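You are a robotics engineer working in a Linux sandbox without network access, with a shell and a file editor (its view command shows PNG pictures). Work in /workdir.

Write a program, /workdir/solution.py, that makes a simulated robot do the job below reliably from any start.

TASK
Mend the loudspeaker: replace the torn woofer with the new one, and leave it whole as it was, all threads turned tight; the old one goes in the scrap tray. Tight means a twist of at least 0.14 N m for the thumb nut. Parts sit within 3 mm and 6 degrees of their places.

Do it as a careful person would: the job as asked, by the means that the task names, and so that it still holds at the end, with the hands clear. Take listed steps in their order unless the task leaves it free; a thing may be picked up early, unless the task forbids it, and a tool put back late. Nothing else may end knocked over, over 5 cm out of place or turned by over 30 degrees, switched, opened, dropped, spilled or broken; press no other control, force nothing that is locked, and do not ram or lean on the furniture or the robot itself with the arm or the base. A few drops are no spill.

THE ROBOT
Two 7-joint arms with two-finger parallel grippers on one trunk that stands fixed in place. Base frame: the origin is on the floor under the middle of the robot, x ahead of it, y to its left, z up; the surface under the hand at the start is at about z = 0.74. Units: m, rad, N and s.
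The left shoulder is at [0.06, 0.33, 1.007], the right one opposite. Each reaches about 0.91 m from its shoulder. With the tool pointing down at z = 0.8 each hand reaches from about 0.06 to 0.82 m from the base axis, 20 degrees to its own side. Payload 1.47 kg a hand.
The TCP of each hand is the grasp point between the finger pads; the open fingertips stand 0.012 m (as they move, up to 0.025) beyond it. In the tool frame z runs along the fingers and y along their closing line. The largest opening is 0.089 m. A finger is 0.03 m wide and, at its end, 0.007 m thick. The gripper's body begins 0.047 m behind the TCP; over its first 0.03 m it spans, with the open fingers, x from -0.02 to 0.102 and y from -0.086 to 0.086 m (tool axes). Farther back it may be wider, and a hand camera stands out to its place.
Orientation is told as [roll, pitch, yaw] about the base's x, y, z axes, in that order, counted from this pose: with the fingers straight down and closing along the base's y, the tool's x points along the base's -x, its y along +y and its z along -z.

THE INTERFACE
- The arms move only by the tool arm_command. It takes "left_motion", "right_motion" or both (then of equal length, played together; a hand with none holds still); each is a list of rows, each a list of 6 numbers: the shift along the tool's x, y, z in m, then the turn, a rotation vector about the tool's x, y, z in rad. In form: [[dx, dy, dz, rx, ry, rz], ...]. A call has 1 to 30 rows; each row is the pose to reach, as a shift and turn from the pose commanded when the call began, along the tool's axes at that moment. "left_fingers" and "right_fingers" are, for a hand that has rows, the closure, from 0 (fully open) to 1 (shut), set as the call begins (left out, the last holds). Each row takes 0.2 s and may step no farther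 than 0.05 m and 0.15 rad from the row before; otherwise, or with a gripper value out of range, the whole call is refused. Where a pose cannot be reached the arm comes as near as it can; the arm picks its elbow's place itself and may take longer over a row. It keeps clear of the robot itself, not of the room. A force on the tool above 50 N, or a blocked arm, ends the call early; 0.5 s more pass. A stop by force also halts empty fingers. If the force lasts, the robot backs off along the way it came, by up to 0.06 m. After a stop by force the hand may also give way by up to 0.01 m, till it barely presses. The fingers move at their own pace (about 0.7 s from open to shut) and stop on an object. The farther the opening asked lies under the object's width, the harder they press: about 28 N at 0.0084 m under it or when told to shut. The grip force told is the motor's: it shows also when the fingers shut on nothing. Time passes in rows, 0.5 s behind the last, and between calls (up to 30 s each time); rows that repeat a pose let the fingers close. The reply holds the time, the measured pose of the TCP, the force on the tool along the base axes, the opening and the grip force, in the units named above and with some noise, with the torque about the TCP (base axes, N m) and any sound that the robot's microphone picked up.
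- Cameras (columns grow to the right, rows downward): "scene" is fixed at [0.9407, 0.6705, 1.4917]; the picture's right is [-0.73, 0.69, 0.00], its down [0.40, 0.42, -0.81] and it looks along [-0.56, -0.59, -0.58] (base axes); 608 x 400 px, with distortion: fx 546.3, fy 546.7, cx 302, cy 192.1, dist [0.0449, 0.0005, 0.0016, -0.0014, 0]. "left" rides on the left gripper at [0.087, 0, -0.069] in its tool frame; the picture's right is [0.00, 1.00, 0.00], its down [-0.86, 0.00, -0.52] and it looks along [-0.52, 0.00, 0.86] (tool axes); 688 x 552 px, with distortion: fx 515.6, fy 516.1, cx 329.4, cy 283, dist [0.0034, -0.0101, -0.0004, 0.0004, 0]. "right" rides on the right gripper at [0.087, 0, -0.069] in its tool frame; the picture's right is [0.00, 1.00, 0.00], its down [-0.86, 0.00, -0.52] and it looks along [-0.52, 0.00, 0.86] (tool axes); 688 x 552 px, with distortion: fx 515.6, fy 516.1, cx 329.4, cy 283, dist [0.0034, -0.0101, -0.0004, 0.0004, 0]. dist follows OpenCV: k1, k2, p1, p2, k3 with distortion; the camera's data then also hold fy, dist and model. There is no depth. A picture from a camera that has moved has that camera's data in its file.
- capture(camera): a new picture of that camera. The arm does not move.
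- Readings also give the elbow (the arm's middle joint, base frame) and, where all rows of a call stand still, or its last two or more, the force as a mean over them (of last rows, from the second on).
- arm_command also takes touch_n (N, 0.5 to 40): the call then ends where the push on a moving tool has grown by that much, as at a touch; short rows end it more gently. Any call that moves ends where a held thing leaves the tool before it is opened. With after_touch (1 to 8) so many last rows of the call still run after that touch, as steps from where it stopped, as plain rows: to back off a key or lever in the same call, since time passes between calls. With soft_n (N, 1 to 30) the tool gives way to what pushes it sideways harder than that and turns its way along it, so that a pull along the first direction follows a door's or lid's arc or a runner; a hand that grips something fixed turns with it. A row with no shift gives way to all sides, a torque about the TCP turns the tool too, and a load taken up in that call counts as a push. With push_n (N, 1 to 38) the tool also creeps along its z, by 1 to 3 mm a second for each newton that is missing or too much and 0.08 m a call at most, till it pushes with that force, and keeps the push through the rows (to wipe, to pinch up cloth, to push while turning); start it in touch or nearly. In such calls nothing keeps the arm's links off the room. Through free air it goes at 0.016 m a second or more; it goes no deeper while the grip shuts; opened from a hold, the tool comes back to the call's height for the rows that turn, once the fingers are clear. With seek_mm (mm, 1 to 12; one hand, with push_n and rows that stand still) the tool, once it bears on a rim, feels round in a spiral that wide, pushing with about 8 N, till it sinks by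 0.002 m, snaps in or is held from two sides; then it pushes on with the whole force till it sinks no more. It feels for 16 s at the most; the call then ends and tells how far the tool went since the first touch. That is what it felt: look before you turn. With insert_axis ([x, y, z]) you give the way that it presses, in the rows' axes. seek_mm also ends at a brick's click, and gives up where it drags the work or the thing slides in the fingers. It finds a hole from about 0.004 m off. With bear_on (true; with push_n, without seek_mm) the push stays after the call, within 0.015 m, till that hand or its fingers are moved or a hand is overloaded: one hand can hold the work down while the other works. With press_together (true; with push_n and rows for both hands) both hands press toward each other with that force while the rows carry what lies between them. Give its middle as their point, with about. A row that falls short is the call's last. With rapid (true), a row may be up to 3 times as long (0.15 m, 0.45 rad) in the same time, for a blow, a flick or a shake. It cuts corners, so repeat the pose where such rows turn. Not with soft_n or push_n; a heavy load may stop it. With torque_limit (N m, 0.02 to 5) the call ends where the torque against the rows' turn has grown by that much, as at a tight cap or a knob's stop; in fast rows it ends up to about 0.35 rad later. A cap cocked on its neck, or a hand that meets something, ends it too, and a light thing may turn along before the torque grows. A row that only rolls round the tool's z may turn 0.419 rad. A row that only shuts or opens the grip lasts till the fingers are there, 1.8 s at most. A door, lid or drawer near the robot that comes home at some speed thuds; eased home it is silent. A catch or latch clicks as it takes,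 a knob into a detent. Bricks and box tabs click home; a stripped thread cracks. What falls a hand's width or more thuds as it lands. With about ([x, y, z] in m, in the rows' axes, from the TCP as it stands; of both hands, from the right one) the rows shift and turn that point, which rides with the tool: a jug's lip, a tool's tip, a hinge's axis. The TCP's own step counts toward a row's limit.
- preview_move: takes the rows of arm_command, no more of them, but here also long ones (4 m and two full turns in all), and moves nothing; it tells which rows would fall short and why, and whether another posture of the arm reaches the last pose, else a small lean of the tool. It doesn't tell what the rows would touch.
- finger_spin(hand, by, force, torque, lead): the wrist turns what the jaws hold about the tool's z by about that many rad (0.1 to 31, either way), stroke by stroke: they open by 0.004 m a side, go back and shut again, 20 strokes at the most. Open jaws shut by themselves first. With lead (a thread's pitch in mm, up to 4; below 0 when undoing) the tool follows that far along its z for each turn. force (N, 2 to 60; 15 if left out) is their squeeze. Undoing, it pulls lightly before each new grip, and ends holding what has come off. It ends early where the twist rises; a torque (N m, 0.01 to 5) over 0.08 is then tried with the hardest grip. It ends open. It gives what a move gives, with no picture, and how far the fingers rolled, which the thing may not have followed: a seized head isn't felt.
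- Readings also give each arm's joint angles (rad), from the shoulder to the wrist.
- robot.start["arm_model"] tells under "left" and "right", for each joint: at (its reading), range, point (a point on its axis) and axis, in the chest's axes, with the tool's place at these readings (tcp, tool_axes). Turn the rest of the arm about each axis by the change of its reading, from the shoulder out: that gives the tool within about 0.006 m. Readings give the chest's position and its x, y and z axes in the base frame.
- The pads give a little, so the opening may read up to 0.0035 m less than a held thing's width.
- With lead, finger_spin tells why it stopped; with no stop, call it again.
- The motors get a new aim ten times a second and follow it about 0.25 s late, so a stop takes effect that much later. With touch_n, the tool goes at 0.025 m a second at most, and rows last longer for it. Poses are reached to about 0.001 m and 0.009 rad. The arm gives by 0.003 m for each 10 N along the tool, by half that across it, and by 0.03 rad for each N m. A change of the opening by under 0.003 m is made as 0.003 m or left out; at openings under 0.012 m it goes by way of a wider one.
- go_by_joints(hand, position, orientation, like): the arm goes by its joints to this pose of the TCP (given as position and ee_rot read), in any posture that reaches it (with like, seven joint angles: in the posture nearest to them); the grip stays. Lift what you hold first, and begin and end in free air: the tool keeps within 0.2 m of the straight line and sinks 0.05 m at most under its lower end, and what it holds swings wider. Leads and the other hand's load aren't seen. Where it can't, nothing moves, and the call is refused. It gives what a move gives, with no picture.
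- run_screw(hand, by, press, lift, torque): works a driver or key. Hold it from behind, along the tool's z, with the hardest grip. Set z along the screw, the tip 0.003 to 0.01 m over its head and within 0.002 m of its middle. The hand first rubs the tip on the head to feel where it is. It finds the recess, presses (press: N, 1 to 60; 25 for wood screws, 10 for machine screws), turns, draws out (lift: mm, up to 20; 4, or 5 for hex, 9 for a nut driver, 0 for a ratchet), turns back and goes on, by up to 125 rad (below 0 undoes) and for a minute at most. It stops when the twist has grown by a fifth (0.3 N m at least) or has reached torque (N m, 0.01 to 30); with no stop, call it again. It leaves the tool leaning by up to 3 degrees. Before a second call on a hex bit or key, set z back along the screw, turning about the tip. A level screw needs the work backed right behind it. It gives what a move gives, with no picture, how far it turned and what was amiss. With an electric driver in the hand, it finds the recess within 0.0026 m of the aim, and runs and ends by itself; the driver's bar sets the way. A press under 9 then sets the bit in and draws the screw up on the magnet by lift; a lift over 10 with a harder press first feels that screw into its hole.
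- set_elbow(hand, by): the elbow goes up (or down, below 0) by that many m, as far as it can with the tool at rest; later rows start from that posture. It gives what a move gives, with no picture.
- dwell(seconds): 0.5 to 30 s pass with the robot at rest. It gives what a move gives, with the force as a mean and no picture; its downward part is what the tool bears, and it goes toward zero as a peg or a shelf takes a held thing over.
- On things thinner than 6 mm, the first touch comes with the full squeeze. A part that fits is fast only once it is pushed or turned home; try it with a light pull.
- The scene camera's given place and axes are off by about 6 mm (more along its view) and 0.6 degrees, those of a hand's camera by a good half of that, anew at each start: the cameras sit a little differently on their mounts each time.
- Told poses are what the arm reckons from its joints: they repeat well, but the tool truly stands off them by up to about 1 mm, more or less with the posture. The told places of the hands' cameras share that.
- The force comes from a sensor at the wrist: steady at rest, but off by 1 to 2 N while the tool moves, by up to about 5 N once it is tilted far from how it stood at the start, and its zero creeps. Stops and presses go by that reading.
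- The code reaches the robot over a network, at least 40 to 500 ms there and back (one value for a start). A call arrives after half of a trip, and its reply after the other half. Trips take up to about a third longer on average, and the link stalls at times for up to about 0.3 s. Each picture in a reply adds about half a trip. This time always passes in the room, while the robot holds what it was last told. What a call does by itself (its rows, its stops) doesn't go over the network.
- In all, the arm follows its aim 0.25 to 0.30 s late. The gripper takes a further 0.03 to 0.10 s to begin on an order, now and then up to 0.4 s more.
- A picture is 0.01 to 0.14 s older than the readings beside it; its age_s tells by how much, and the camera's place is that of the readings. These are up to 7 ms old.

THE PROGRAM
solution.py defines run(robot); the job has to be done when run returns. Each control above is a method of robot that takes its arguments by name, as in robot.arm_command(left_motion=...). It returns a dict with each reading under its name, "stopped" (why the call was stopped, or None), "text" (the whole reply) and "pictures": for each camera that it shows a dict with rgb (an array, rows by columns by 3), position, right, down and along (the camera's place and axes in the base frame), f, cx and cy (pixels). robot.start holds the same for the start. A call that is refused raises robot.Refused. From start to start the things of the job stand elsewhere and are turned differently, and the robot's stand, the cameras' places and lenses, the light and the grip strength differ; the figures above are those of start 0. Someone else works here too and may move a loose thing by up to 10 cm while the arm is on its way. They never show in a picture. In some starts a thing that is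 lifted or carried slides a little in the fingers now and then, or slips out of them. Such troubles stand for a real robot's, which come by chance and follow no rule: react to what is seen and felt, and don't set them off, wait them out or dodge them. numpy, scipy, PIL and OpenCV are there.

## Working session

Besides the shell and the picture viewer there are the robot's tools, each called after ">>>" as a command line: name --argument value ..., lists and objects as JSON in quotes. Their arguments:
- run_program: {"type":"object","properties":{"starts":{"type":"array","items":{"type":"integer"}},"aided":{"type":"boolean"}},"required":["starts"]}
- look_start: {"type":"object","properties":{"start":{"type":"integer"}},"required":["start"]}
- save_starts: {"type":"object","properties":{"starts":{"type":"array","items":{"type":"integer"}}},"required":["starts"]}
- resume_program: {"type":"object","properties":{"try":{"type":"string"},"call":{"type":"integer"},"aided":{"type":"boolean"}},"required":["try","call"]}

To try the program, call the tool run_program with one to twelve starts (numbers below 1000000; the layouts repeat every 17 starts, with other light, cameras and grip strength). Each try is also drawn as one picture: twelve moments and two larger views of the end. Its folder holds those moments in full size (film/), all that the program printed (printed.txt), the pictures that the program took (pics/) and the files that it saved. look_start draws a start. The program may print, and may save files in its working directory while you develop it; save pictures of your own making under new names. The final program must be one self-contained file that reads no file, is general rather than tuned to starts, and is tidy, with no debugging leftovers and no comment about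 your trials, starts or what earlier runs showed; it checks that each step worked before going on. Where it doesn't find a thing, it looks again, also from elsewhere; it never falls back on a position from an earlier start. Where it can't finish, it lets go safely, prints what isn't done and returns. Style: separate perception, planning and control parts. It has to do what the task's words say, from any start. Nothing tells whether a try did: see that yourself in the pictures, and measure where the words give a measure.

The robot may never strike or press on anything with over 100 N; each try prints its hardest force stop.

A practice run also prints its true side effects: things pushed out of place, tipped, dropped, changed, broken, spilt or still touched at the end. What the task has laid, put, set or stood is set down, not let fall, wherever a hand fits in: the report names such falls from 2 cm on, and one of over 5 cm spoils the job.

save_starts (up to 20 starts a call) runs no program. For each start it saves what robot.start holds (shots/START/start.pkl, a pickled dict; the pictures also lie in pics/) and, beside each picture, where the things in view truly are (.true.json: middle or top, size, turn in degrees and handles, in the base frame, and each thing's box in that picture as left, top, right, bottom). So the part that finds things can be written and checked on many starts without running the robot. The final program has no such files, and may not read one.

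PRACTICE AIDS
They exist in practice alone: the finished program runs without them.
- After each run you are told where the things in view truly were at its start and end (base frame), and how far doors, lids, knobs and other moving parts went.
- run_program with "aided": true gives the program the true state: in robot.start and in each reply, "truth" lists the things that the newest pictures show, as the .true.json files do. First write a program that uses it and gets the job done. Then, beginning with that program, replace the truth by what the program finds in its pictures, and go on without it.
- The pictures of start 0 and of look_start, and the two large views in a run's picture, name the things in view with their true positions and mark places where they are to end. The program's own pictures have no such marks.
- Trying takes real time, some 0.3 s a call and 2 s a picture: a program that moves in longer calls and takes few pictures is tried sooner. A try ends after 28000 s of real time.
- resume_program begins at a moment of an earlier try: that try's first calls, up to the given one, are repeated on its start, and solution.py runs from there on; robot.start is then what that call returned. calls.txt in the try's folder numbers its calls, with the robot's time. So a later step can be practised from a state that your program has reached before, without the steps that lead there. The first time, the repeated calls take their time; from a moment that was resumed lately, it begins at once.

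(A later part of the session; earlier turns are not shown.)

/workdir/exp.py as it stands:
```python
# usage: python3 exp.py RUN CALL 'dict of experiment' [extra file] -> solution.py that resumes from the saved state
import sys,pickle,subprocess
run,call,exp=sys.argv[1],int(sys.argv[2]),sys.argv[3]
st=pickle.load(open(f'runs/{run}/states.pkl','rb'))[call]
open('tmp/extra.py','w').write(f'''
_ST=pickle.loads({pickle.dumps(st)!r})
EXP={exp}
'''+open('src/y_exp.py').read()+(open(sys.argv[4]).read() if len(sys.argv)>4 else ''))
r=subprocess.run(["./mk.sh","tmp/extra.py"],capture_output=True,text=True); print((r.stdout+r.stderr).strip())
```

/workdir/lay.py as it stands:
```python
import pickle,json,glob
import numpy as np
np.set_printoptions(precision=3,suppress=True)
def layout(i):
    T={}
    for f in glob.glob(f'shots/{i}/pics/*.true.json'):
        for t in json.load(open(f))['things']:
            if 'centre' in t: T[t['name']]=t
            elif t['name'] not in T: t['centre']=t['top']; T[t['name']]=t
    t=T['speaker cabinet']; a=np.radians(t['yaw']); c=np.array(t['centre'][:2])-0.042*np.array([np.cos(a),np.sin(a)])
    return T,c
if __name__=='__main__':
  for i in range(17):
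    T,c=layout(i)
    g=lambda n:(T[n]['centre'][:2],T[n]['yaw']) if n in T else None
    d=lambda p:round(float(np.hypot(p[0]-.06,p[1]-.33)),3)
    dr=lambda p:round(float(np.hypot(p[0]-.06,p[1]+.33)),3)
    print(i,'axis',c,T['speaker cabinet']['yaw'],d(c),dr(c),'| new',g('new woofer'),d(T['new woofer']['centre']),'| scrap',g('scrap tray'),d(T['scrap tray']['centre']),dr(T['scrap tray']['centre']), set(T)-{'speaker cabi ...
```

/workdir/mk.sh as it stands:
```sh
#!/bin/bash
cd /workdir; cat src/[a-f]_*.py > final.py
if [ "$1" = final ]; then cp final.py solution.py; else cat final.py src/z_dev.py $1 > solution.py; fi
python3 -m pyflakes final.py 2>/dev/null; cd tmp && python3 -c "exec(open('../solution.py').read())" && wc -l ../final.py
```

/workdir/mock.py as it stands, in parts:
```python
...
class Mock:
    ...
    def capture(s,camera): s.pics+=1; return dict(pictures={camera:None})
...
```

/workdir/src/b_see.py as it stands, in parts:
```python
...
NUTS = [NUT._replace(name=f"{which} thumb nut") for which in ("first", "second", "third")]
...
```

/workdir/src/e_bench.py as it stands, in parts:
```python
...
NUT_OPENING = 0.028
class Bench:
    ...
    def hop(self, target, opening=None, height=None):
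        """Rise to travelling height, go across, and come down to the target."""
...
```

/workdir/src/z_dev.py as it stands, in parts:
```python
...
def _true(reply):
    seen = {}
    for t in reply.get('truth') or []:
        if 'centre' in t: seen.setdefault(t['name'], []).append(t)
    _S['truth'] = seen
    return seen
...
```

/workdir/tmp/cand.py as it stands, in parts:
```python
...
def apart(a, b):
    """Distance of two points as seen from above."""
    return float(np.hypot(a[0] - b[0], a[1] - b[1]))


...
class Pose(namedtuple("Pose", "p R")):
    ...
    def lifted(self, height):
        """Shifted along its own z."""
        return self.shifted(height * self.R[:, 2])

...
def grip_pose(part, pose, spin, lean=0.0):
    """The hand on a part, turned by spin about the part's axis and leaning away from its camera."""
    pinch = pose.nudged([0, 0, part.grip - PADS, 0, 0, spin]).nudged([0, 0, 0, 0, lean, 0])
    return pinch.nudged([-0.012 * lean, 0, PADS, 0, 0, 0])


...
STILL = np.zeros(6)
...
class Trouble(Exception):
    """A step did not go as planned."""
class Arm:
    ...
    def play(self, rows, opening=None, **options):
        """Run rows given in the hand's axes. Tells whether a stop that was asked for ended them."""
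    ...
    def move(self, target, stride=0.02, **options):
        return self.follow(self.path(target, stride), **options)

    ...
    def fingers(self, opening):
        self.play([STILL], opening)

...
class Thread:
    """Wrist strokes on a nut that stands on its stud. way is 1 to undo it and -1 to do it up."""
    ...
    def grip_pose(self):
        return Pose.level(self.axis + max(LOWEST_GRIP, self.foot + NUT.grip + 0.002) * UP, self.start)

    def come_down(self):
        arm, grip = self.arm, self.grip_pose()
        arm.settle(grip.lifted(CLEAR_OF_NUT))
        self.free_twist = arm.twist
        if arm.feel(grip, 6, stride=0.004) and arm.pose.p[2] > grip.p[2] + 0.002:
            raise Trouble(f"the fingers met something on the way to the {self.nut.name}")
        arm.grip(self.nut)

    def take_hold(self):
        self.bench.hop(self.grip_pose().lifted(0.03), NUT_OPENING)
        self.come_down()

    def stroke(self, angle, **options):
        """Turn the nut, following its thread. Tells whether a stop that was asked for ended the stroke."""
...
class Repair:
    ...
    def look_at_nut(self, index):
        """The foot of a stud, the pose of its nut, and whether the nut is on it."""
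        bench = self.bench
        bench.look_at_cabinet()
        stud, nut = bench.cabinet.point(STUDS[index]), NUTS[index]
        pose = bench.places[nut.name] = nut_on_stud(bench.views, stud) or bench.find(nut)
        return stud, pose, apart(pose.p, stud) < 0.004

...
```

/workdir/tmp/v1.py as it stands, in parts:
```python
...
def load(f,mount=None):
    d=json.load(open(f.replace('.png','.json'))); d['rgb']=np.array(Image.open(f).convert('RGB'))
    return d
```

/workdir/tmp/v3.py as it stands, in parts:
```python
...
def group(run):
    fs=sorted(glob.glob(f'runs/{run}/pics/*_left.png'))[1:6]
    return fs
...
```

```bash
cd /workdir && python3 - <<'EOF'
import glob,re
for f in sorted(glob.glob('runs/032_*/log.txt')):
    L=open(f).read().split('\n'); out=[]; cur=[]
    for l in L:
        if '>tighten' in l: cur.append(float(re.search(r'Mz (\S+)',l).group(1)))
        elif cur: out.append(cur); cur=[]
    print(f[5:18],out, 'spin' if any('fingers rolled' in l for l in L) else '')
EOF
sed -n 830,860p runs/012_start56/log.txt | cut -c1-200; tail -3 runs/012_start56/calls.txt; grep -n "\-- pass\|STEP" runs/032_start64/log.txt | tail -5
```

```text
032_start100/ [[0.11, 0.14, 0.16, 0.2, 0.23], [0.18, 0.16, 0.25], [0.08, 0.11, 0.13, 0.2, 0.22, 0.21, 0.24]] 
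032_start102/ [[0.1, 0.1, 0.14, 0.14, 0.19, 0.22, 0.22, 0.22, 0.18, 0.24], [0.13, 0.18, 0.18, 0.25], [0.09, 0.12, 0.16, 0.19, 0.24]] 
032_start104/ [[0.09, 0.16, 0.2, 0.19, 0.24], [0.12, 0.1, 0.16, 0.16, 0.17, 0.22, 0.19, 0.2, 0.21, 0.31], [0.13, 0.14, 0.15, 0.19, 0.23]] 
032_start106/ [[0.13, 0.14, 0.19, 0.22, 0.28], [0.16, 0.16, 0.16, 0.18, 0.26], [0.12, 0.15, 0.16, 0.18, 0.19, 0.19, 0.24]] 
032_start59/l [[0.09, 0.14, 0.17, 0.16, 0.19, 0.23, 0.26], [0.1, 0.12, 0.13, 0.16, 0.19, 0.19, 0.18, 0.16, 0.25], [0.09, 0.15, 0.14, 0.15, 0.27]] 
032_start60/l [[0.13, 0.14, 0.2, 0.2, 0.28], [0.13, 0.16, 0.18, 0.17, 0.21], [0.11, 0.18, 0.21, 0.2, 0.24]] 
032_start61/l [[0.12, 0.17, 0.18, 0.23, 0.22, 0.2, 0.22, 0.21, 0.21, 0.23, 0.29], [0.13, 0.14, 0.19, 0.23, 0.27], [0.12, 0.17, 0.17, 0.2, 0.21, 0.3]] 
032_start62/l [[0.14, 0.18, 0.17, 0.23], [0.14, 0.13, 0.17, 0.17, 0.2, 0.24], [0.1, 0.15, 0.16, 0.18, 0.2, 0.24]] 
032_start63/l [[0.12, 0.15, 0.19, 0.18, 0.19, 0.26], [0.09, 0.11, 0.16, 0.21, 0.28], [0.12, 0.12, 0.17, 0.17, 0.19, 0.22, 0.24]] 
032_start64/l [[0.15, 0.14, 0.18, 0.21], [0.1, 0.13, 0.18, 0.22], [0.09, 0.15, 0.14, 0.2, 0.21]] 
032_start65/l [[0.07, 0.08, 0.09, 0.13, 0.17, 0.15, 0.23], [0.08, 0.07, 0.09, 0.15, 0.15, 0.17, 0.18, 0.16, 0.21, 0.24], [0.08, 0.05, 0.09, 0.12, 0.18, 0.22]] 
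032_start67/l [[0.12, 0.11, 0.17, 0.19, 0.28], [0.15, 0.19, 0.17, 0.17, 0.18, 0.19, 0.25], [0.13, 0.17, 0.21, 0.24, 0.25]] 
626 t1233 put_on_nut>do_up>regrip p [0.5407 0.1466 0.9201] o [ 0.     0.    -0.895] F [-0.1 -0.2  1.2] Mz -0.02 w 0.0275 q7 2.704 es 0.03  
627 t1234 put_on_nut>do_up>regrip>come_down>settle p [0.5407 0.1464 0.9213] o [ 0.002  0.    -0.9  ] F [-0.1 -0.2  1.1] Mz -0.02 w 0.0275 q7 2.698 es 0.03  
628 t1235 put_on_nut>do_up>regrip>come_down>feel p [0.5405 0.1456 0.904 ] o [ 0.   0.  -0.9] F [-0.5 -0.3  1.1] Mz -0.02 w 0.0275 q7 2.71 es 0.03  
629 t1237 put_on_nut>do_up>regrip>come_down>grip>fingers p [0.5407 0.1458 0.9054] o [ 0.002  0.    -0.9  ] F [0.44 0.15 1.16] Mz -0.01 w 0.0208 q7 2.71 es 0.03  
630 t1238 put_on_nut>do_up>stroke p [0.5399 0.1455 0.9052] o [ 0.     0.    -1.722] F [1.  0.7 1.2] Mz -0.04 w 0.0208 q7 1.913 es 0.04 STOP row 4 (left hand): the torque grew by the amount asked 
631 t1240 put_on_nut>do_up>regrip>fingers p [0.5392 0.1455 0.9054] o [ 0.     0.    -1.722] F [-1.51  0.71  1.73] Mz -0.02 w 0.0273 q7 1.913 es 0.04  
632 t1241 put_on_nut>do_up>regrip p [0.54   0.146  0.9218] o [ 0.     0.    -0.892] F [0.  0.  0.8] Mz -0.03 w 0.0275 q7 2.705 es 0.03  
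633 t1242 put_on_nut>do_up>regrip>come_down>settle p [0.5407 0.1464 0.9216] o [ 0.     0.    -0.897] F [-0.5  0.1  0.7] Mz -0.02 w 0.0275 q7 2.7 es 0.03  
634 t1244 put_on_nut>do_up>regrip>come_down>feel p [0.5406 0.1457 0.9045] o [ 0.     0.    -0.897] F [0.1 0.3 1.2] Mz -0.01 w 0.0275 q7 2.71 es 0.03  
635 t1245 put_on_nut>do_up>regrip>come_down>grip>fingers p [0.5406 0.1461 0.9042] o [ 0.     0.    -0.895] F [0.13 0.48 1.28] Mz -0.01 w 0.0204 q7 2.71 es 0.03  
636 t1246 put_on_nut>do_up>tighten>stroke p [0.5405 0.146  0.9042] o [ 0.     0.    -0.956] F [-0.1  0.1  1. ] Mz 0.11 w 0.0204 q7 2.651 es 0.03  
637 t1247 put_on_nut>do_up>tighten>stroke p [0.5405 0.146  0.9042] o [ 0.     0.    -1.016] F [-0.1 -0.2  1.2] Mz 0.13 w 0.0204 q7 2.594 es 0.03  
638 t1248 put_on_nut>do_up>tighten>stroke p [0.5404 0.146  0.9042] o [ 0.     0.    -1.072] F [-0.4 -0.1  1.4] Mz 0.19 w 0.0204 q7 2.539 es 0.03  
639 t1249 put_on_nut>do_up>tighten>stroke p [0.5403 0.1459 0.9042] o [ 0.     0.    -1.135] F [-0.4  0.2  1.4] Mz 0.19 w 0.0204 q7 2.477 es 0.03  
640 t1250 put_on_nut>do_up>tighten>stroke p [0.5403 0.1459 0.9043] o [ 0.     0.    -1.189] F [-0.2  0.2  1.3] Mz 0.24 w 0.0204 q7 2.423 es 0.03  
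641 t1251 put_on_nut>do_up>fingers p [0.5399 0.1458 0.9044] o [ 0.     0.    -1.201] F [-0.71  0.3   1.42] Mz -0.01 w 0.0273 q7 2.412 es 0.03  
642 t1252 put_on_nut>do_up p [0.5401 0.1462 0.9351] o [ 0.   0.  -1.2] F [0.  0.1 1.1] Mz -0.02 w 0.0275 q7 2.393 es 0.03  
-- pass after call 642
643 t1254 put_on_nut>look_at_nut>look_at_cabinet>find>two_views>view p [0.5403 0.1461 0.9803] o [ 0.   0.  -1.2] F [-0.2  0.1  1.3] Mz -0.02 w 0.0275 q7 2.372 es 0.02  
644 t1256 put_on_nut>look_at_nut>look_at_cabinet>find>two_views>view p [0.5976 0.1243 0.9807] o [-0.003  0.    -2.204] F [ 0.  -0.1  0.9] Mz -0.02 w 0.0884 q7 1.466 es 0.05  
645 pic put_on_nut>look_at_nut>look_at_cabinet>find>two_views>view
646 t1261 put_on_nut>look_at_nut>look_at_cabinet>find>two_views>view p [0.6004 0.1327 0.98  ] o [-0.004  0.     1.48 ] F [-0.3  0.5  1.4] Mz -0.02 w 0.0884 q7 -0.988 es 0.10  
647 pic put_on_nut>look_at_nut>look_at_cabinet>find>two_views>view
   # recognise ('cabinet', 'p [0.6004 0.1287 0.862 ] y -76.4 tilt 0.0 | err mm [ 0.5 -0.1 -0. ] true yaw -76.0 tilt 0', 0.96)
   # nut_on_stud ('p [0.6149 0.0686 0.8682] y 0.0 tilt 0.0 | err mm [0.9 0.6 0.2] true yaw 136.0 tilt 0', (array([-0.1,  0.2,  6.3]), 0.91))
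   # nut_on_stud ('p [0.6451 0.1715 0.868 ] y 0.0 tilt 0.0 | err mm [ 0.1 -0.5  0. ] true yaw -96.0 tilt 0', (array([-0.2, -0. ,  6.1]), 0.83))
   # nut_on_stud ('p [0.5405 0.1461 0.868 ] y 0.0 tilt 0.0 | err mm [ 0.5 -0.9 -0. ] true yaw -34.0 tilt 0', (array([-0.4, -0. ,  6.1]), 0.81))
   # cabinet_exactly ('p [0.6002 0.1287 0.8619] y -76.4 tilt 0.0 | err mm [ 0.4 -0.1 -0.1] true yaw -76.0 tilt 0', array([-0.2, -0. ,  0. ]))
   # nut_on_stud ('p [0.5405 0.1461 0.868 ] y 0.0 tilt 0.0 | err mm [ 0.5 -0.9 -0. ] true yaw -34.0 tilt 0', (array([-0.2, -0. ,  6.1]), 0.81))
== STEP scrap_woofer []
-- pass after call 647
652 1280.1 s arm_command
653 1280.3 s capture
654 1287.5 s arm_command
797:-- pass after call 602
834:-- pass after call 627
905:-- pass after call 691
917:== STEP scrap_woofer []
918:-- pass after call 696
```

```bash
cd /workdir && cat > tmp/brk.py <<'EOF'

def before(r):
    b=r.bench; arm=b.arm
    def mean_twist(n=4):
        v=[]
        for _ in range(n): arm.play([STILL]); v.append(arm.twist)
        return v
    for i in range(3):
        stud,pose,on=r.look_at_nut(i)
        t=Thread(b,NUTS[i],pose.p,1)
        b.hop(t.grip_pose().lifted(0.03),NUT_OPENING); free=mean_twist(10); print('free',free)
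        t.come_down(); out=[]
        for k in range(14):
            t.stroke(0.025); out.append(round(float(np.mean(mean_twist(3))-np.mean(free)),3))
        print('undo',i,out)
        arm.fingers(NUT_OPENING); arm.move(arm.aim.lifted(0.03))
    raise Trouble('end of test')
EOF
python3 exp.py 032_start64 696 "dict(steps=1)" tmp/brk.py
```

```text
1610 ../final.py
```

>>> resume_program --try "032_start64" --call 696 --aided true

```text
start 64: the program ran to its end; ended at 1577 s after 240 calls; force stops 0; side effects: none; picture: runs/034_start64/film.png
truly, at the start (base frame, m): speaker cabinet middle [0.613, 0.03, 0.807], turned -84.0 degrees; new woofer middle [0.538, 0.304, 0.781], turned -64.0 degrees; wire guard middle [0.609, 0.065, 0.884], turned -84.0 degrees; thumb nut middle [0.615, 0.01, 0.877], turned -84.0 degrees; thumb nut middle [0.658, 0.109, 0.877], turned -84.0 degrees; thumb nut middle [0.551, 0.097, 0.877], turned -84.0 degrees; torn woofer middle [0.609, 0.065, 0.843], turned -84.0 degrees; scrap tray top [0.646, -0.276, 0.744], turned -105.0 degrees; blue spares tray middle [0.535, 0.31, 0.746], turned -64.0 degrees
truly, at the end (base frame, m): speaker cabinet middle [0.612, 0.03, 0.807], turned -84.0 degrees; new woofer middle [0.609, 0.065, 0.843], turned -84.0 degrees; wire guard middle [0.608, 0.065, 0.884], turned -84.0 degrees; thumb nut middle [0.614, 0.01, 0.877], turned 156.0 degrees; thumb nut middle [0.658, 0.109, 0.877], turned -112.0 degrees; thumb nut middle [0.55, 0.097, 0.877], turned -17.0 degrees; torn woofer middle [0.649, -0.28, 0.781], turned -45.0 degrees; scrap tray top [0.646, -0.276, 0.744], turned -105.0 degrees; blue spares tray middle [0.535, 0.31, 0.746], turned -64.0 degrees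; scrap tray middle [0.646, -0.276, 0.752], turned -105.0 degrees
free [0.0, 0.0, 0.0, 0.0, 0.0, 0.0, 0.0, 0.0, 0.0, 0.0]
undo 0 [-0.037, -0.063, -0.043, -0.05, -0.043, -0.04, -0.03, -0.033, -0.03, -0.03, -0.027, -0.023, -0.037, -0.027]
free [0.0, 0.0, 0.0, 0.0, 0.0, 0.0, 0.0, 0.0, 0.0, 0.0]
undo 1 [-0.037, -0.033, -0.043, -0.043, -0.027, -0.04, -0.037, -0.027, -0.03, -0.023, -0.03, -0.027, -0.023, -0.027]
free [0.0, 0.0, 0.0, 0.0, 0.0, 0.0, 0.0, 0.0, 0.0, 0.0]
undo 2 [-0.053, -0.04, -0.067, -0.053, -0.04, -0.043, -0.033, -0.02, -0.03, -0.033, -0.02, -0.033, -0.013, -0.037]
STOPPED end of test
```

```bash
cd /workdir && grep -n "\-- pass\|STEP" runs/032_start64/log.txt | head -8; cat > tmp/brk.py <<'EOF'

def before(r):
    b=r.bench; arm=b.arm
    def tw(n):
        v=[]
        for _ in range(n): arm.play([STILL]); v.append(arm.twist)
        return v
    def yaw():
        _true(arm.robot.r.capture(camera='left')); _S['n']+=1
        ts=_S['truth'].get('thumb nut',[])
        t=min(ts,key=lambda t:apart(t['centre'],arm.pose.p)); return t['yaw'],t['centre'][2]
    def walk(t,step,n,label):
        print(label)
        for k in range(n):
            t.stroke(step); a=arm.twist; v=tw(2); print('   hand %.1f'%np.degrees(arm.pose.yaw),'nut',yaw(),'twist',a,v)
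    for i in range(2):
        stud,pose,on=r.look_at_nut(i)
        t=Thread(b,NUTS[i],pose.p,1); t.start+=0.0
        t.take_hold(); print('free',t.free_twist,'nut',yaw())
        if i==0:
            walk(t,0.04,14,'undo original')
            walk(t,-0.06,16,'tighten')
            arm.fingers(NUT_OPENING); tw(3); print('released',yaw()); arm.fingers(0.0)
            walk(t,0.04,14,'undo again')
        else:
            t.stroke(0.0); 
            walk(t,-0.04,6,'tighten original further')
            arm.fingers(NUT_OPENING); tw(3); print('released',yaw())
        arm.fingers(NUT_OPENING); arm.move(arm.aim.lifted(0.03))
    raise Trouble('end of test')
EOF
python3 - <<'EOF'
import pickle
print([(k,v['step']) for k,v in pickle.load(open('/workdir/runs/032_start64/states.pkl','rb')).items()][:5])
EOF
```

```text
3:== STEP get_ready []
4:-- pass after call 2
37:== STEP draw_near []
38:-- pass after call 31
48:== STEP take_off_nut [0]
49:-- pass after call 35
147:-- pass after call 126
160:== STEP take_off_nut [1]
[(2, 0), (31, 1), (35, 2), (126, 2), (131, 3)]
```

```bash
cd /workdir && python3 exp.py 032_start64 35 "dict(steps=1)" tmp/brk.py
```

```text
1610 ../final.py
```

>>> resume_program --try "032_start64" --call 35 --aided true

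```text
start 64: the program ran to its end; ended at 297 s after 244 calls; force stops 0; side effects: none; picture: runs/035_start64/film.png
truly, at the start (base frame, m): speaker cabinet middle [0.613, 0.03, 0.807], turned -84.0 degrees; new woofer middle [0.538, 0.304, 0.781], turned -64.0 degrees; wire guard middle [0.609, 0.065, 0.884], turned -84.0 degrees; thumb nut middle [0.615, 0.01, 0.877], turned -84.0 degrees; thumb nut middle [0.658, 0.109, 0.877], turned -84.0 degrees; thumb nut middle [0.551, 0.097, 0.877], turned -84.0 degrees; torn woofer middle [0.609, 0.065, 0.843], turned -84.0 degrees; scrap tray top [0.646, -0.276, 0.744], turned -105.0 degrees; blue spares tray middle [0.535, 0.31, 0.746], turned -64.0 degrees
truly, at the end (base frame, m): speaker cabinet middle [0.613, 0.03, 0.807], turned -84.0 degrees; new woofer middle [0.538, 0.304, 0.781], turned -64.0 degrees; wire guard middle [0.609, 0.065, 0.884], turned -84.0 degrees; thumb nut middle [0.658, 0.109, 0.877], turned -94.0 degrees; thumb nut middle [0.551, 0.097, 0.877], turned -84.0 degrees; torn woofer middle [0.609, 0.065, 0.843], turned -84.0 degrees; scrap tray top [0.646, -0.276, 0.744], turned -105.0 degrees; blue spares tray middle [0.535, 0.31, 0.746], turned -64.0 degrees; scrap tray middle [0.646, -0.276, 0.752], turned -105.0 degrees
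 -0.03 [-0.01, -0.01]
   hand 83.0 nut (-61.0, 0.877) twist -0.01 [0.01, 0.02]
   hand 85.0 nut (-59.0, 0.877) twist 0.01 [0.0, 0.01]
   hand 87.4 nut (-57.0, 0.877) twist 0.03 [0.03, 0.03]
   hand 89.6 nut (-54.0, 0.877) twist -0.02 [0.0, 0.03]
   hand 91.8 nut (-52.0, 0.877) twist -0.01 [0.02, 0.03]
tighten
   hand 88.5 nut (-56.0, 0.877) twist 0.01 [0.0, 0.0]
   hand 85.1 nut (-59.0, 0.877) twist 0.02 [0.0, 0.01]
   hand 81.9 nut (-62.0, 0.877) twist -0.01 [-0.01, -0.01]
   hand 78.1 nut (-66.0, 0.877) twist 0.04 [0.02, 0.03]
   hand 74.7 nut (-69.0, 0.877) twist 0.06 [0.04, 0.04]
   hand 71.5 nut (-73.0, 0.877) twist 0.05 [0.04, 0.04]
   hand 68.1 nut (-76.0, 0.877) twist 0.06 [0.03, 0.03]
   hand 64.5 nut (-80.0, 0.877) twist 0.1 [0.04, 0.04]
   hand 61.1 nut (-83.0, 0.877) twist 0.08 [0.05, 0.04]
   hand 57.7 nut (-86.0, 0.877) twist 0.14 [0.07, 0.06]
   hand 54.2 nut (-90.0, 0.877) twist 0.14 [0.04, 0.06]
   hand 50.7 nut (-93.0, 0.877) twist 0.19 [0.09, 0.07]
   hand 47.6 nut (-96.0, 0.877) twist 0.21 [0.12, 0.1]
   hand 43.9 nut (-100.0, 0.877) twist 0.3 [0.2, 0.15]
   hand 40.5 nut (-102.0, 0.877) twist 0.32 [0.19, 0.11]
   hand 37.2 nut (-103.0, 0.877) twist 0.29 [0.19, 0.11]
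released (-103.0, 0.877)
undo again
   hand 39.1 nut (-103.0, 0.877) twist -0.14 [-0.04, -0.02]
   hand 41.6 nut (-102.0, 0.877) twist -0.23 [-0.12, -0.07]
   hand 43.6 nut (-102.0, 0.877) twist -0.24 [-0.13, -0.02]
   hand 45.8 nut (-100.0, 0.877) twist -0.24 [-0.11, 0.0]
   hand 48.3 nut (-98.0, 0.877) twist -0.14 [-0.07, -0.01]
   hand 50.5 nut (-96.0, 0.877) twist -0.21 [-0.05, -0.05]
   hand 53.0 nut (-93.0, 0.877) twist -0.15 [-0.06, -0.03]
   hand 55.0 nut (-91.0, 0.877) twist -0.13 [-0.03, -0.04]
   hand 57.6 nut (-89.0, 0.877) twist -0.08 [-0.03, -0.02]
   hand 59.8 nut (-86.0, 0.877) twist -0.12 [-0.02, 0.0]
   hand 62.0 nut (-84.0, 0.877) twist -0.07 [-0.02, -0.01]
   hand 64.1 nut (-82.0, 0.877) twist -0.04 [-0.02, -0.02]
   hand 66.6 nut (-80.0, 0.877) twist -0.06 [-0.02, -0.02]
   hand 69.2 nut (-77.0, 0.877) twist -0.07 [-0.02, -0.01]
free 0.01 nut (-84.0, 0.877)
tighten original further
   hand -1.8 nut (-86.0, 0.877) twist 0.1 [0.07, 0.06]
   hand -4.2 nut (-88.0, 0.877) twist 0.13 [0.08, 0.06]
   hand -6.4 nut (-90.0, 0.877) twist 0.14 [0.1, 0.05]
   hand -8.8 nut (-91.0, 0.877) twist 0.17 [0.1, 0.08]
   hand -11.0 nut (-93.0, 0.877) twist 0.18 [0.09, 0.06]
   hand -13.4 nut (-94.0, 0.877) twist 0.2 [0.11, 0.07]
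released (-94.0, 0.877)
STOPPED end of test
```

```bash
cd /workdir && head -12 runs/035_start64/printed.txt; ./mk.sh final && cmp final.py solution.py && python3 mock.py | grep -c "is mended"; awk 'length>124' final.py | wc -l; awk '{ if (length>m) m=length } END {print m}' final.py; python3 - <<'EOF'
import re
s=open('/workdir/final.py').read()
names=set(re.findall(r'^([A-Z_]{2,})\b',s,re.M))|set(re.findall(r', ([A-Z_]{2,})(?=[, ][^\n]*=)',s))|set(re.findall(r'def (\w+)',s))
print([n for n in names if len(re.findall(r'\b'+n+r'\b',s))<2])
print(re.findall(r'.*(?:trial|start \d|earlier|debug|TODO|open\().*',s))
EOF
```

```text
free 0.0 nut (-84.0, 0.877)
undo original
   hand 62.2 nut (-81.0, 0.877) twist -0.06 [-0.02, -0.02]
   hand 64.4 nut (-79.0, 0.877) twist -0.05 [-0.02, -0.02]
   hand 67.0 nut (-77.0, 0.877) twist -0.07 [-0.03, -0.02]
   hand 69.2 nut (-74.0, 0.877) twist -0.04 [-0.01, -0.01]
   hand 71.2 nut (-73.0, 0.877) twist -0.03 [-0.01, -0.01]
   hand 73.8 nut (-70.0, 0.877) twist -0.02 [0.0, 0.0]
   hand 75.7 nut (-68.0, 0.877) twist -0.02 [-0.01, 0.0]
   hand 78.4 nut (-65.0, 0.877) twist -0.02 [-0.01, 0.0]
   hand 80.4 nut (-63.0, 0.877) twist -0.03 [-0.01, -0.01]
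   hand 83.0 nut (-61.0, 0.877) twist -0.01 [0.01, 0.02]
1610 ../final.py
17
0
121
['__matmul__']
[]
```

>>> run_program --starts '[306,308,310,320,322,321,319,307,309,311,314,318]' --aided false

```text
start 306: the program ran to its end; ended at 1343 s after 682 calls; force stops 0; side effects: none; picture: runs/036_start306/film.png
truly, at the start (base frame, m): speaker cabinet middle [0.627, 0.128, 0.807], turned -78.0 degrees; new woofer middle [0.425, 0.396, 0.781], turned -119.0 degrees; wire guard middle [0.62, 0.162, 0.884], turned -78.0 degrees; thumb nut middle [0.632, 0.108, 0.877], turned -78.0 degrees; thumb nut middle [0.664, 0.211, 0.877], turned -78.0 degrees; thumb nut middle [0.559, 0.188, 0.877], turned -78.0 degrees; torn woofer middle [0.62, 0.162, 0.843], turned -78.0 degrees; scrap tray top [0.516, -0.178, 0.744], turned -69.0 degrees; scrap tray middle [0.516, -0.178, 0.752], turned -69.0 degrees
truly, at the end (base frame, m): speaker cabinet middle [0.627, 0.128, 0.807], turned -77.0 degrees; new woofer middle [0.62, 0.163, 0.843], turned -77.0 degrees; wire guard middle [0.619, 0.163, 0.884], turned -77.0 degrees; thumb nut middle [0.632, 0.108, 0.877], turned -31.0 degrees; thumb nut middle [0.664, 0.212, 0.877], turned -84.0 degrees; thumb nut middle [0.558, 0.188, 0.877], turned -28.0 degrees; torn woofer middle [0.51, -0.177, 0.781], turned -171.0 degrees; scrap tray top [0.516, -0.178, 0.744], turned -69.0 degrees
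The loudspeaker is mended and the torn woofer is in the scrap tray.

start 308: the program ran to its end; ended at 1363 s after 686 calls; force stops 0; side effects: none; picture: runs/036_start308/film.png
truly, at the start (base frame, m): speaker cabinet middle [0.527, 0.183, 0.807], turned -103.0 degrees; new woofer middle [0.572, 0.431, 0.781], turned -90.0 degrees; wire guard middle [0.535, 0.217, 0.884], turned -103.0 degrees; thumb nut middle [0.522, 0.163, 0.877], turned -103.0 degrees; thumb nut middle [0.596, 0.242, 0.877], turned -103.0 degrees; thumb nut middle [0.491, 0.267, 0.877], turned -103.0 degrees; torn woofer middle [0.535, 0.217, 0.843], turned -103.0 degrees; scrap tray top [0.542, -0.094, 0.744], turned -79.0 degrees; scrap tray middle [0.542, -0.094, 0.752], turned -79.0 degrees
truly, at the end (base frame, m): speaker cabinet middle [0.527, 0.183, 0.807], turned -103.0 degrees; new woofer middle [0.534, 0.217, 0.843], turned -104.0 degrees; wire guard middle [0.535, 0.218, 0.884], turned -103.0 degrees; thumb nut middle [0.522, 0.163, 0.877], turned -28.0 degrees; thumb nut middle [0.596, 0.242, 0.877], turned -142.0 degrees; thumb nut middle [0.49, 0.267, 0.877], turned -7.0 degrees; torn woofer middle [0.537, -0.096, 0.781], turned -160.0 degrees; scrap tray top [0.542, -0.094, 0.744], turned -79.0 degrees
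The loudspeaker is mended and the torn woofer is in the scrap tray.

start 310: the program ran to its end; ended at 1460 s after 673 calls; force stops 0; side effects: none; picture: runs/036_start310/film.png
truly, at the start (base frame, m): speaker cabinet middle [0.506, 0.171, 0.807], turned -113.0 degrees; new woofer middle [0.507, 0.42, 0.781], turned -96.0 degrees; wire guard middle [0.52, 0.203, 0.884], turned -113.0 degrees; thumb nut middle [0.498, 0.152, 0.877], turned -113.0 degrees; thumb nut middle [0.585, 0.217, 0.877], turned -113.0 degrees; thumb nut middle [0.485, 0.259, 0.877], turned -113.0 degrees; torn woofer middle [0.52, 0.203, 0.843], turned -113.0 degrees; scrap tray top [0.541, -0.144, 0.744], turned -113.0 degrees; scrap tray middle [0.541, -0.144, 0.752], turned -113.0 degrees; blue spares tray middle [0.508, 0.427, 0.746], turned -96.0 degrees
truly, at the end (base frame, m): speaker cabinet middle [0.505, 0.171, 0.807], turned -113.0 degrees; new woofer middle [0.519, 0.204, 0.843], turned -113.0 degrees; wire guard middle [0.519, 0.204, 0.884], turned -113.0 degrees; thumb nut middle [0.497, 0.152, 0.877], turned -63.0 degrees; thumb nut middle [0.584, 0.218, 0.877], turned -157.0 degrees; thumb nut middle [0.484, 0.26, 0.877], turned -102.0 degrees; torn woofer middle [0.534, -0.144, 0.781], turned -165.0 degrees; scrap tray top [0.541, -0.144, 0.744], turned -113.0 degrees
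The loudspeaker is mended and the torn woofer is in the scrap tray.

start 320: the program ran to its end; ended at 1261 s after 685 calls; force stops 0; side effects: none; picture: runs/036_start320/film.png
truly, at the start (base frame, m): speaker cabinet middle [0.573, 0.146, 0.807], turned -69.0 degrees; new woofer middle [0.441, 0.467, 0.781], turned -70.0 degrees; wire guard middle [0.561, 0.179, 0.884], turned -69.0 degrees; thumb nut middle [0.58, 0.127, 0.877], turned -69.0 degrees; thumb nut middle [0.598, 0.234, 0.877], turned -69.0 degrees; thumb nut middle [0.496, 0.196, 0.877], turned -69.0 degrees; torn woofer middle [0.561, 0.179, 0.843], turned -69.0 degrees; scrap tray top [0.43, -0.188, 0.744], turned -101.0 degrees; scrap tray middle [0.43, -0.188, 0.752], turned -101.0 degrees; blue spares tray middle [0.438, 0.474, 0.746], turned -70.0 degrees
truly, at the end (base frame, m): speaker cabinet middle [0.572, 0.146, 0.807], turned -69.0 degrees; new woofer middle [0.559, 0.179, 0.843], turned -70.0 degrees; wire guard middle [0.56, 0.18, 0.884], turned -69.0 degrees; thumb nut middle [0.579, 0.127, 0.877], turned 121.0 degrees; thumb nut middle [0.597, 0.234, 0.877], turned -77.0 degrees; thumb nut middle [0.496, 0.196, 0.877], turned -19.0 degrees; torn woofer middle [0.436, -0.196, 0.781], turned -55.0 degrees
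The loudspeaker is mended and the torn woofer is in the scrap tray.

start 322: the program ran to its end; ended at 1430 s after 680 calls; force stops 0; side effects: none; picture: runs/036_start322/film.png
truly, at the start (base frame, m): speaker cabinet middle [0.529, 0.131, 0.807], turned -92.0 degrees; new woofer middle [0.463, 0.379, 0.781], turned -71.0 degrees; wire guard middle [0.531, 0.166, 0.884], turned -92.0 degrees; thumb nut middle [0.528, 0.11, 0.877], turned -92.0 degrees; thumb nut middle [0.586, 0.202, 0.877], turned -92.0 degrees; thumb nut middle [0.478, 0.206, 0.877], turned -92.0 degrees; torn woofer middle [0.531, 0.166, 0.843], turned -92.0 degrees; scrap tray top [0.575, -0.179, 0.744], turned -88.0 degrees; blue spares tray middle [0.461, 0.386, 0.746], turned -71.0 degrees; scrap tray middle [0.575, -0.179, 0.752], turned -88.0 degrees
truly, at the end (base frame, m): speaker cabinet middle [0.529, 0.131, 0.807], turned -92.0 degrees; new woofer middle [0.53, 0.165, 0.843], turned -93.0 degrees; wire guard middle [0.53, 0.167, 0.884], turned -92.0 degrees; thumb nut middle [0.528, 0.11, 0.877], turned 42.0 degrees; thumb nut middle [0.586, 0.202, 0.877], turned -106.0 degrees; thumb nut middle [0.478, 0.206, 0.877], turned -112.0 degrees; torn woofer middle [0.571, -0.179, 0.781], turned -165.0 degrees; scrap tray top [0.575, -0.179, 0.744], turned -88.0 degrees
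The loudspeaker is mended and the torn woofer is in the scrap tray.

start 321: the program ran to its end; ended at 1415 s after 697 calls; force stops 0; side effects: none; picture: runs/036_start321/film.png
truly, at the start (base frame, m): speaker cabinet middle [0.684, 0.224, 0.807], turned -136.0 degrees; new woofer middle [0.48, 0.474, 0.781], turned -88.0 degrees; wire guard middle [0.709, 0.248, 0.884], turned -136.0 degrees; thumb nut middle [0.67, 0.21, 0.877], turned -136.0 degrees; thumb nut middle [0.775, 0.236, 0.877], turned -136.0 degrees; thumb nut middle [0.699, 0.314, 0.877], turned -136.0 degrees; torn woofer middle [0.709, 0.248, 0.843], turned -136.0 degrees; scrap tray top [0.579, -0.061, 0.744], turned -58.0 degrees; scrap tray middle [0.579, -0.061, 0.752], turned -58.0 degrees
truly, at the end (base frame, m): speaker cabinet middle [0.659, 0.231, 0.807], turned -128.0 degrees; new woofer middle [0.68, 0.258, 0.843], turned -129.0 degrees; wire guard middle [0.681, 0.258, 0.884], turned -128.0 degrees; thumb nut middle [0.646, 0.215, 0.877], turned 110.0 degrees; thumb nut middle [0.747, 0.255, 0.877], turned -63.0 degrees; thumb nut middle [0.662, 0.322, 0.877], turned 85.0 degrees; torn woofer middle [0.573, -0.065, 0.781], turned -155.0 degrees; scrap tray top [0.579, -0.061, 0.744], turned -58.0 degrees
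The loudspeaker is mended and the torn woofer is in the scrap tray.

start 319: the program ran to its end; ended at 1289 s after 706 calls; force stops 0; side effects: none; picture: runs/036_start319/film.png
truly, at the start (base frame, m): speaker cabinet middle [0.613, 0.03, 0.807], turned -84.0 degrees; new woofer middle [0.538, 0.304, 0.781], turned -64.0 degrees; wire guard middle [0.609, 0.065, 0.884], turned -84.0 degrees; thumb nut middle [0.615, 0.01, 0.877], turned -84.0 degrees; thumb nut middle [0.658, 0.109, 0.877], turned -84.0 degrees; thumb nut middle [0.551, 0.097, 0.877], turned -84.0 degrees; torn woofer middle [0.609, 0.065, 0.843], turned -84.0 degrees; scrap tray top [0.646, -0.276, 0.744], turned -105.0 degrees; blue spares tray middle [0.535, 0.31, 0.746], turned -64.0 degrees; scrap tray middle [0.646, -0.276, 0.752], turned -105.0 degrees
truly, at the end (base frame, m): speaker cabinet middle [0.612, 0.03, 0.807], turned -83.0 degrees; new woofer middle [0.608, 0.064, 0.843], turned -84.0 degrees; wire guard middle [0.608, 0.065, 0.884], turned -83.0 degrees; thumb nut middle [0.614, 0.01, 0.877], turned 140.0 degrees; thumb nut middle [0.657, 0.109, 0.877], turned -103.0 degrees; thumb nut middle [0.55, 0.097, 0.877], turned -31.0 degrees; torn woofer middle [0.649, -0.28, 0.781], turned -45.0 degrees
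The loudspeaker is mended and the torn woofer is in the scrap tray.

start 307: the program ran to its end; ended at 1268 s after 680 calls; force stops 0; side effects: none; picture: runs/036_start307/film.png
truly, at the start (base frame, m): speaker cabinet middle [0.493, 0.058, 0.807], turned -127.0 degrees; new woofer middle [0.429, 0.358, 0.781], turned -93.0 degrees; wire guard middle [0.514, 0.086, 0.884], turned -127.0 degrees; thumb nut middle [0.481, 0.042, 0.877], turned -127.0 degrees; thumb nut middle [0.581, 0.084, 0.877], turned -127.0 degrees; thumb nut middle [0.494, 0.149, 0.877], turned -127.0 degrees; torn woofer middle [0.514, 0.086, 0.843], turned -127.0 degrees; scrap tray top [0.413, -0.266, 0.744], turned -78.0 degrees; scrap tray middle [0.413, -0.266, 0.752], turned -78.0 degrees; blue spares tray middle [0.43, 0.366, 0.746], turned -93.0 degrees
truly, at the end (base frame, m): speaker cabinet middle [0.493, 0.058, 0.807], turned -127.0 degrees; new woofer middle [0.514, 0.086, 0.843], turned -127.0 degrees; wire guard middle [0.514, 0.087, 0.884], turned -127.0 degrees; thumb nut middle [0.48, 0.042, 0.877], turned -93.0 degrees; thumb nut middle [0.58, 0.085, 0.877], turned -166.0 degrees; thumb nut middle [0.493, 0.15, 0.877], turned -87.0 degrees; torn woofer middle [0.407, -0.264, 0.781], turned 180.0 degrees; scrap tray top [0.413, -0.266, 0.744], turned -78.0 degrees; scrap tray middle [0.413, -0.266, 0.752], turned -78.0 degrees
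The loudspeaker is mended and the torn woofer is in the scrap tray.

start 309: the program ran to its end; ended at 1356 s after 687 calls; force stops 0; side effects: none; picture: runs/036_start309/film.png
truly, at the start (base frame, m): speaker cabinet middle [0.561, 0.077, 0.807], turned -79.0 degrees; new woofer middle [0.525, 0.35, 0.781], turned -111.0 degrees; wire guard middle [0.555, 0.111, 0.884], turned -79.0 degrees; thumb nut middle [0.565, 0.057, 0.877], turned -79.0 degrees; thumb nut middle [0.601, 0.159, 0.877], turned -79.0 degrees; thumb nut middle [0.494, 0.139, 0.877], turned -79.0 degrees; torn woofer middle [0.555, 0.111, 0.843], turned -79.0 degrees; scrap tray top [0.566, -0.199, 0.744], turned -83.0 degrees; blue spares tray middle [0.528, 0.356, 0.746], turned -111.0 degrees; scrap tray middle [0.566, -0.199, 0.752], turned -83.0 degrees
truly, at the end (base frame, m): speaker cabinet middle [0.561, 0.077, 0.807], turned -79.0 degrees; new woofer middle [0.555, 0.111, 0.843], turned -79.0 degrees; wire guard middle [0.554, 0.112, 0.884], turned -79.0 degrees; thumb nut middle [0.565, 0.057, 0.877], turned 136.0 degrees; thumb nut middle [0.6, 0.159, 0.877], turned -85.0 degrees; thumb nut middle [0.494, 0.139, 0.877], turned -35.0 degrees; torn woofer middle [0.573, -0.203, 0.781], turned -46.0 degrees; scrap tray top [0.566, -0.199, 0.744], turned -83.0 degrees
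The loudspeaker is mended and the torn woofer is in the scrap tray.

start 311: the program ran to its end; ended at 1247 s after 673 calls; force stops 0; side effects: none; picture: runs/036_start311/film.png
truly, at the start (base frame, m): speaker cabinet middle [0.61, 0.088, 0.807], turned -76.0 degrees; new woofer middle [0.428, 0.401, 0.781], turned -74.0 degrees; wire guard middle [0.602, 0.122, 0.884], turned -76.0 degrees; thumb nut middle [0.614, 0.068, 0.877], turned -76.0 degrees; thumb nut middle [0.645, 0.172, 0.877], turned -76.0 degrees; thumb nut middle [0.54, 0.147, 0.877], turned -76.0 degrees; torn woofer middle [0.602, 0.122, 0.843], turned -76.0 degrees; scrap tray top [0.391, -0.197, 0.744], turned -128.0 degrees; blue spares tray middle [0.426, 0.408, 0.746], turned -74.0 degrees; scrap tray middle [0.391, -0.197, 0.752], turned -128.0 degrees
truly, at the end (base frame, m): speaker cabinet middle [0.61, 0.088, 0.807], turned -77.0 degrees; new woofer middle [0.601, 0.121, 0.843], turned -77.0 degrees; wire guard middle [0.601, 0.123, 0.884], turned -76.0 degrees; thumb nut middle [0.614, 0.068, 0.877], turned 137.0 degrees; thumb nut middle [0.645, 0.172, 0.877], turned -84.0 degrees; thumb nut middle [0.54, 0.147, 0.877], turned -26.0 degrees; torn woofer middle [0.395, -0.203, 0.781], turned -60.0 degrees
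The loudspeaker is mended and the torn woofer is in the scrap tray.

start 314: the program ran to its end; ended at 1470 s after 762 calls; force stops 0; side effects: none; picture: runs/036_start314/film.png
truly, at the start (base frame, m): speaker cabinet middle [0.65, 0.033, 0.807], turned -71.0 degrees; new woofer middle [0.489, 0.369, 0.781], turned -109.0 degrees; wire guard middle [0.639, 0.066, 0.884], turned -71.0 degrees; thumb nut middle [0.657, 0.014, 0.877], turned -71.0 degrees; thumb nut middle [0.677, 0.12, 0.877], turned -71.0 degrees; thumb nut middle [0.575, 0.084, 0.877], turned -71.0 degrees; torn woofer middle [0.639, 0.066, 0.843], turned -71.0 degrees; scrap tray top [0.412, -0.243, 0.744], turned -87.0 degrees; scrap tray middle [0.412, -0.243, 0.752], turned -87.0 degrees; blue spares tray middle [0.491, 0.376, 0.746], turned -109.0 degrees
truly, at the end (base frame, m): speaker cabinet middle [0.65, 0.033, 0.807], turned -71.0 degrees; new woofer middle [0.638, 0.066, 0.843], turned -71.0 degrees; wire guard middle [0.638, 0.067, 0.884], turned -71.0 degrees; thumb nut middle [0.657, 0.014, 0.877], turned 97.0 degrees; thumb nut middle [0.677, 0.12, 0.877], turned 150.0 degrees; thumb nut middle [0.575, 0.084, 0.877], turned -111.0 degrees; torn woofer middle [0.418, -0.248, 0.781], turned -60.0 degrees; scrap tray top [0.412, -0.243, 0.744], turned -87.0 degrees; scrap tray middle [0.412, -0.243, 0.752], turned -87.0 degrees
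Trouble: the first thumb nut slipped out of the fingers.
Trouble: the new woofer does not go down over the studs.
Trouble: the new woofer slipped out of the fingers.
The loudspeaker is mended and the torn woofer is in the scrap tray.

start 318: the program ran to its end; ended at 1274 s after 703 calls; force stops 0; side effects: none; picture: runs/036_start318/film.png
truly, at the start (base frame, m): speaker cabinet middle [0.605, 0.027, 0.807], turned -108.0 degrees; new woofer middle [0.455, 0.317, 0.781], turned -109.0 degrees; wire guard middle [0.616, 0.06, 0.884], turned -108.0 degrees; thumb nut middle [0.599, 0.008, 0.877], turned -108.0 degrees; thumb nut middle [0.679, 0.08, 0.877], turned -108.0 degrees; thumb nut middle [0.577, 0.114, 0.877], turned -108.0 degrees; torn woofer middle [0.616, 0.06, 0.843], turned -108.0 degrees; scrap tray top [0.5, -0.247, 0.744], turned -92.0 degrees; blue spares tray middle [0.457, 0.324, 0.746], turned -109.0 degrees; scrap tray middle [0.5, -0.247, 0.752], turned -92.0 degrees
truly, at the end (base frame, m): speaker cabinet middle [0.605, 0.027, 0.807], turned -108.0 degrees; new woofer middle [0.617, 0.061, 0.843], turned -108.0 degrees; wire guard middle [0.616, 0.061, 0.884], turned -108.0 degrees; thumb nut middle [0.599, 0.008, 0.877], turned 109.0 degrees; thumb nut middle [0.679, 0.08, 0.877], turned -128.0 degrees; thumb nut middle [0.576, 0.114, 0.877], turned -59.0 degrees; torn woofer middle [0.494, -0.245, 0.781], turned -175.0 degrees; scrap tray top [0.5, -0.247, 0.744], turned -92.0 degrees
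The loudspeaker is mended and the torn woofer is in the scrap tray.
```

```bash
cd /workdir && mkdir -p bak/src_1150 && cp src/* bak/src_1150/ && cp final.py bak/final_1150.py && cat runs/036_start314/printed.txt && python3 - <<'EOF'
L=[l.split() for l in open('/workdir/runs/036_start314/calls.txt')]
print(' '.join(f"{l[0]}@{float(l[1]):.0f}" for l in L if l[3]!='arm_command'))
EOF
ls runs/036_start314/pics/*.png | xargs -n1 basename | tr '\n' ' '; ls runs/036_start314/film
```

```text
Trouble: the first thumb nut slipped out of the fingers.
Trouble: the new woofer does not go down over the studs.
Trouble: the new woofer slipped out of the fingers.
The loudspeaker is mended and the torn woofer is in the scrap tray.
2@6 4@8 6@17 8@28 10@31 12@34 14@38 20@51 22@63 24@68 26@72 28@79 30@84 32@90 34@96 122@245 124@250 196@385 198@390 263@510 265@514 268@527 270@530 272@535 275@543 281@550 287@563 294@576 296@581 298@587 300@592 302@597 304@602 307@610 313@616 319@630 326@642 328@646 330@653 332@658 334@664 336@669 340@680 348@688 352@695 355@702 362@727 370@743 372@748 374@754 376@759 380@769 384@774 390@783 392@788 394@795 396@800 400@812 406@819 410@826 412@831 422@845 424@850 426@861 428@866 432@878 436@882 440@889 442@891 448@901 450@906 453@919 457@923 462@929 474@944 476@949 539@1065 541@1070 545@1090 553@1098 558@1104 567@1117 569@1122 649@1250 651@1255 655@1273 659@1278 664@1284 673@1303 675@1307 677@1312 755@1445 757@1449 759@1456 761@1461
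000_left.png 000_right.png 000_scene.png 005_scene.png 008_left.png 011_left.png 013_left.png 016_left.png 018_left.png 026_scene.png 029_left.png 031_left.png 034_scene.png 037_left.png 039_left.png 043_left.png 046_left.png 149_left.png 151_left.png 230_left.png 233_left.png 303_left.png 305_left.png 308_left.png 310_left.png 313_left.png 316_left.png 322_left.png 329_left.png 336_left.png 338_left.png 340_left.png 342_left.png 345_left.png 347_left.png 350_left.png 356_left.png 363_left.png 370_left.png 372_left.png 374_left.png 376_left.png 379_left.png 381_left.png 385_left.png 393_left.png 397_left.png 401_left.png 408_left.png 417_left.png 419_left.png 421_left.png 423_left.png 427_left.png 431_left.png 438_left.png 440_left.png 442_left.png 444_left.png 448_left.png 454_left.png 459_left.png 461_left.png 471_left.png 473_left.png 475_left.png 477_left.png 482_left.png 486_left.png 490_left.png 492_left.png 498_left.png 500_left.png 504_left.png 508_left.png 513_left.png 525_left.png 527_left.png 592_left.png 594_left.png 599_left.png 607_left.png 612_left.png 621_left.png 623_left.png 705_left.png 707_left.png 712_left.png 716_left.png 721_left.png 732_left.png 734_left.png 814_left.png 816_left.png 818_left.png 820_left.png 00_0s.png
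01_51s.png
02_90s.png
03_151s.png
04_215s.png
05_346s.png
06_481s.png
07_702s.png
08_823s.png
09_1022s.png
10_1205s.png
11_1470s.png
```

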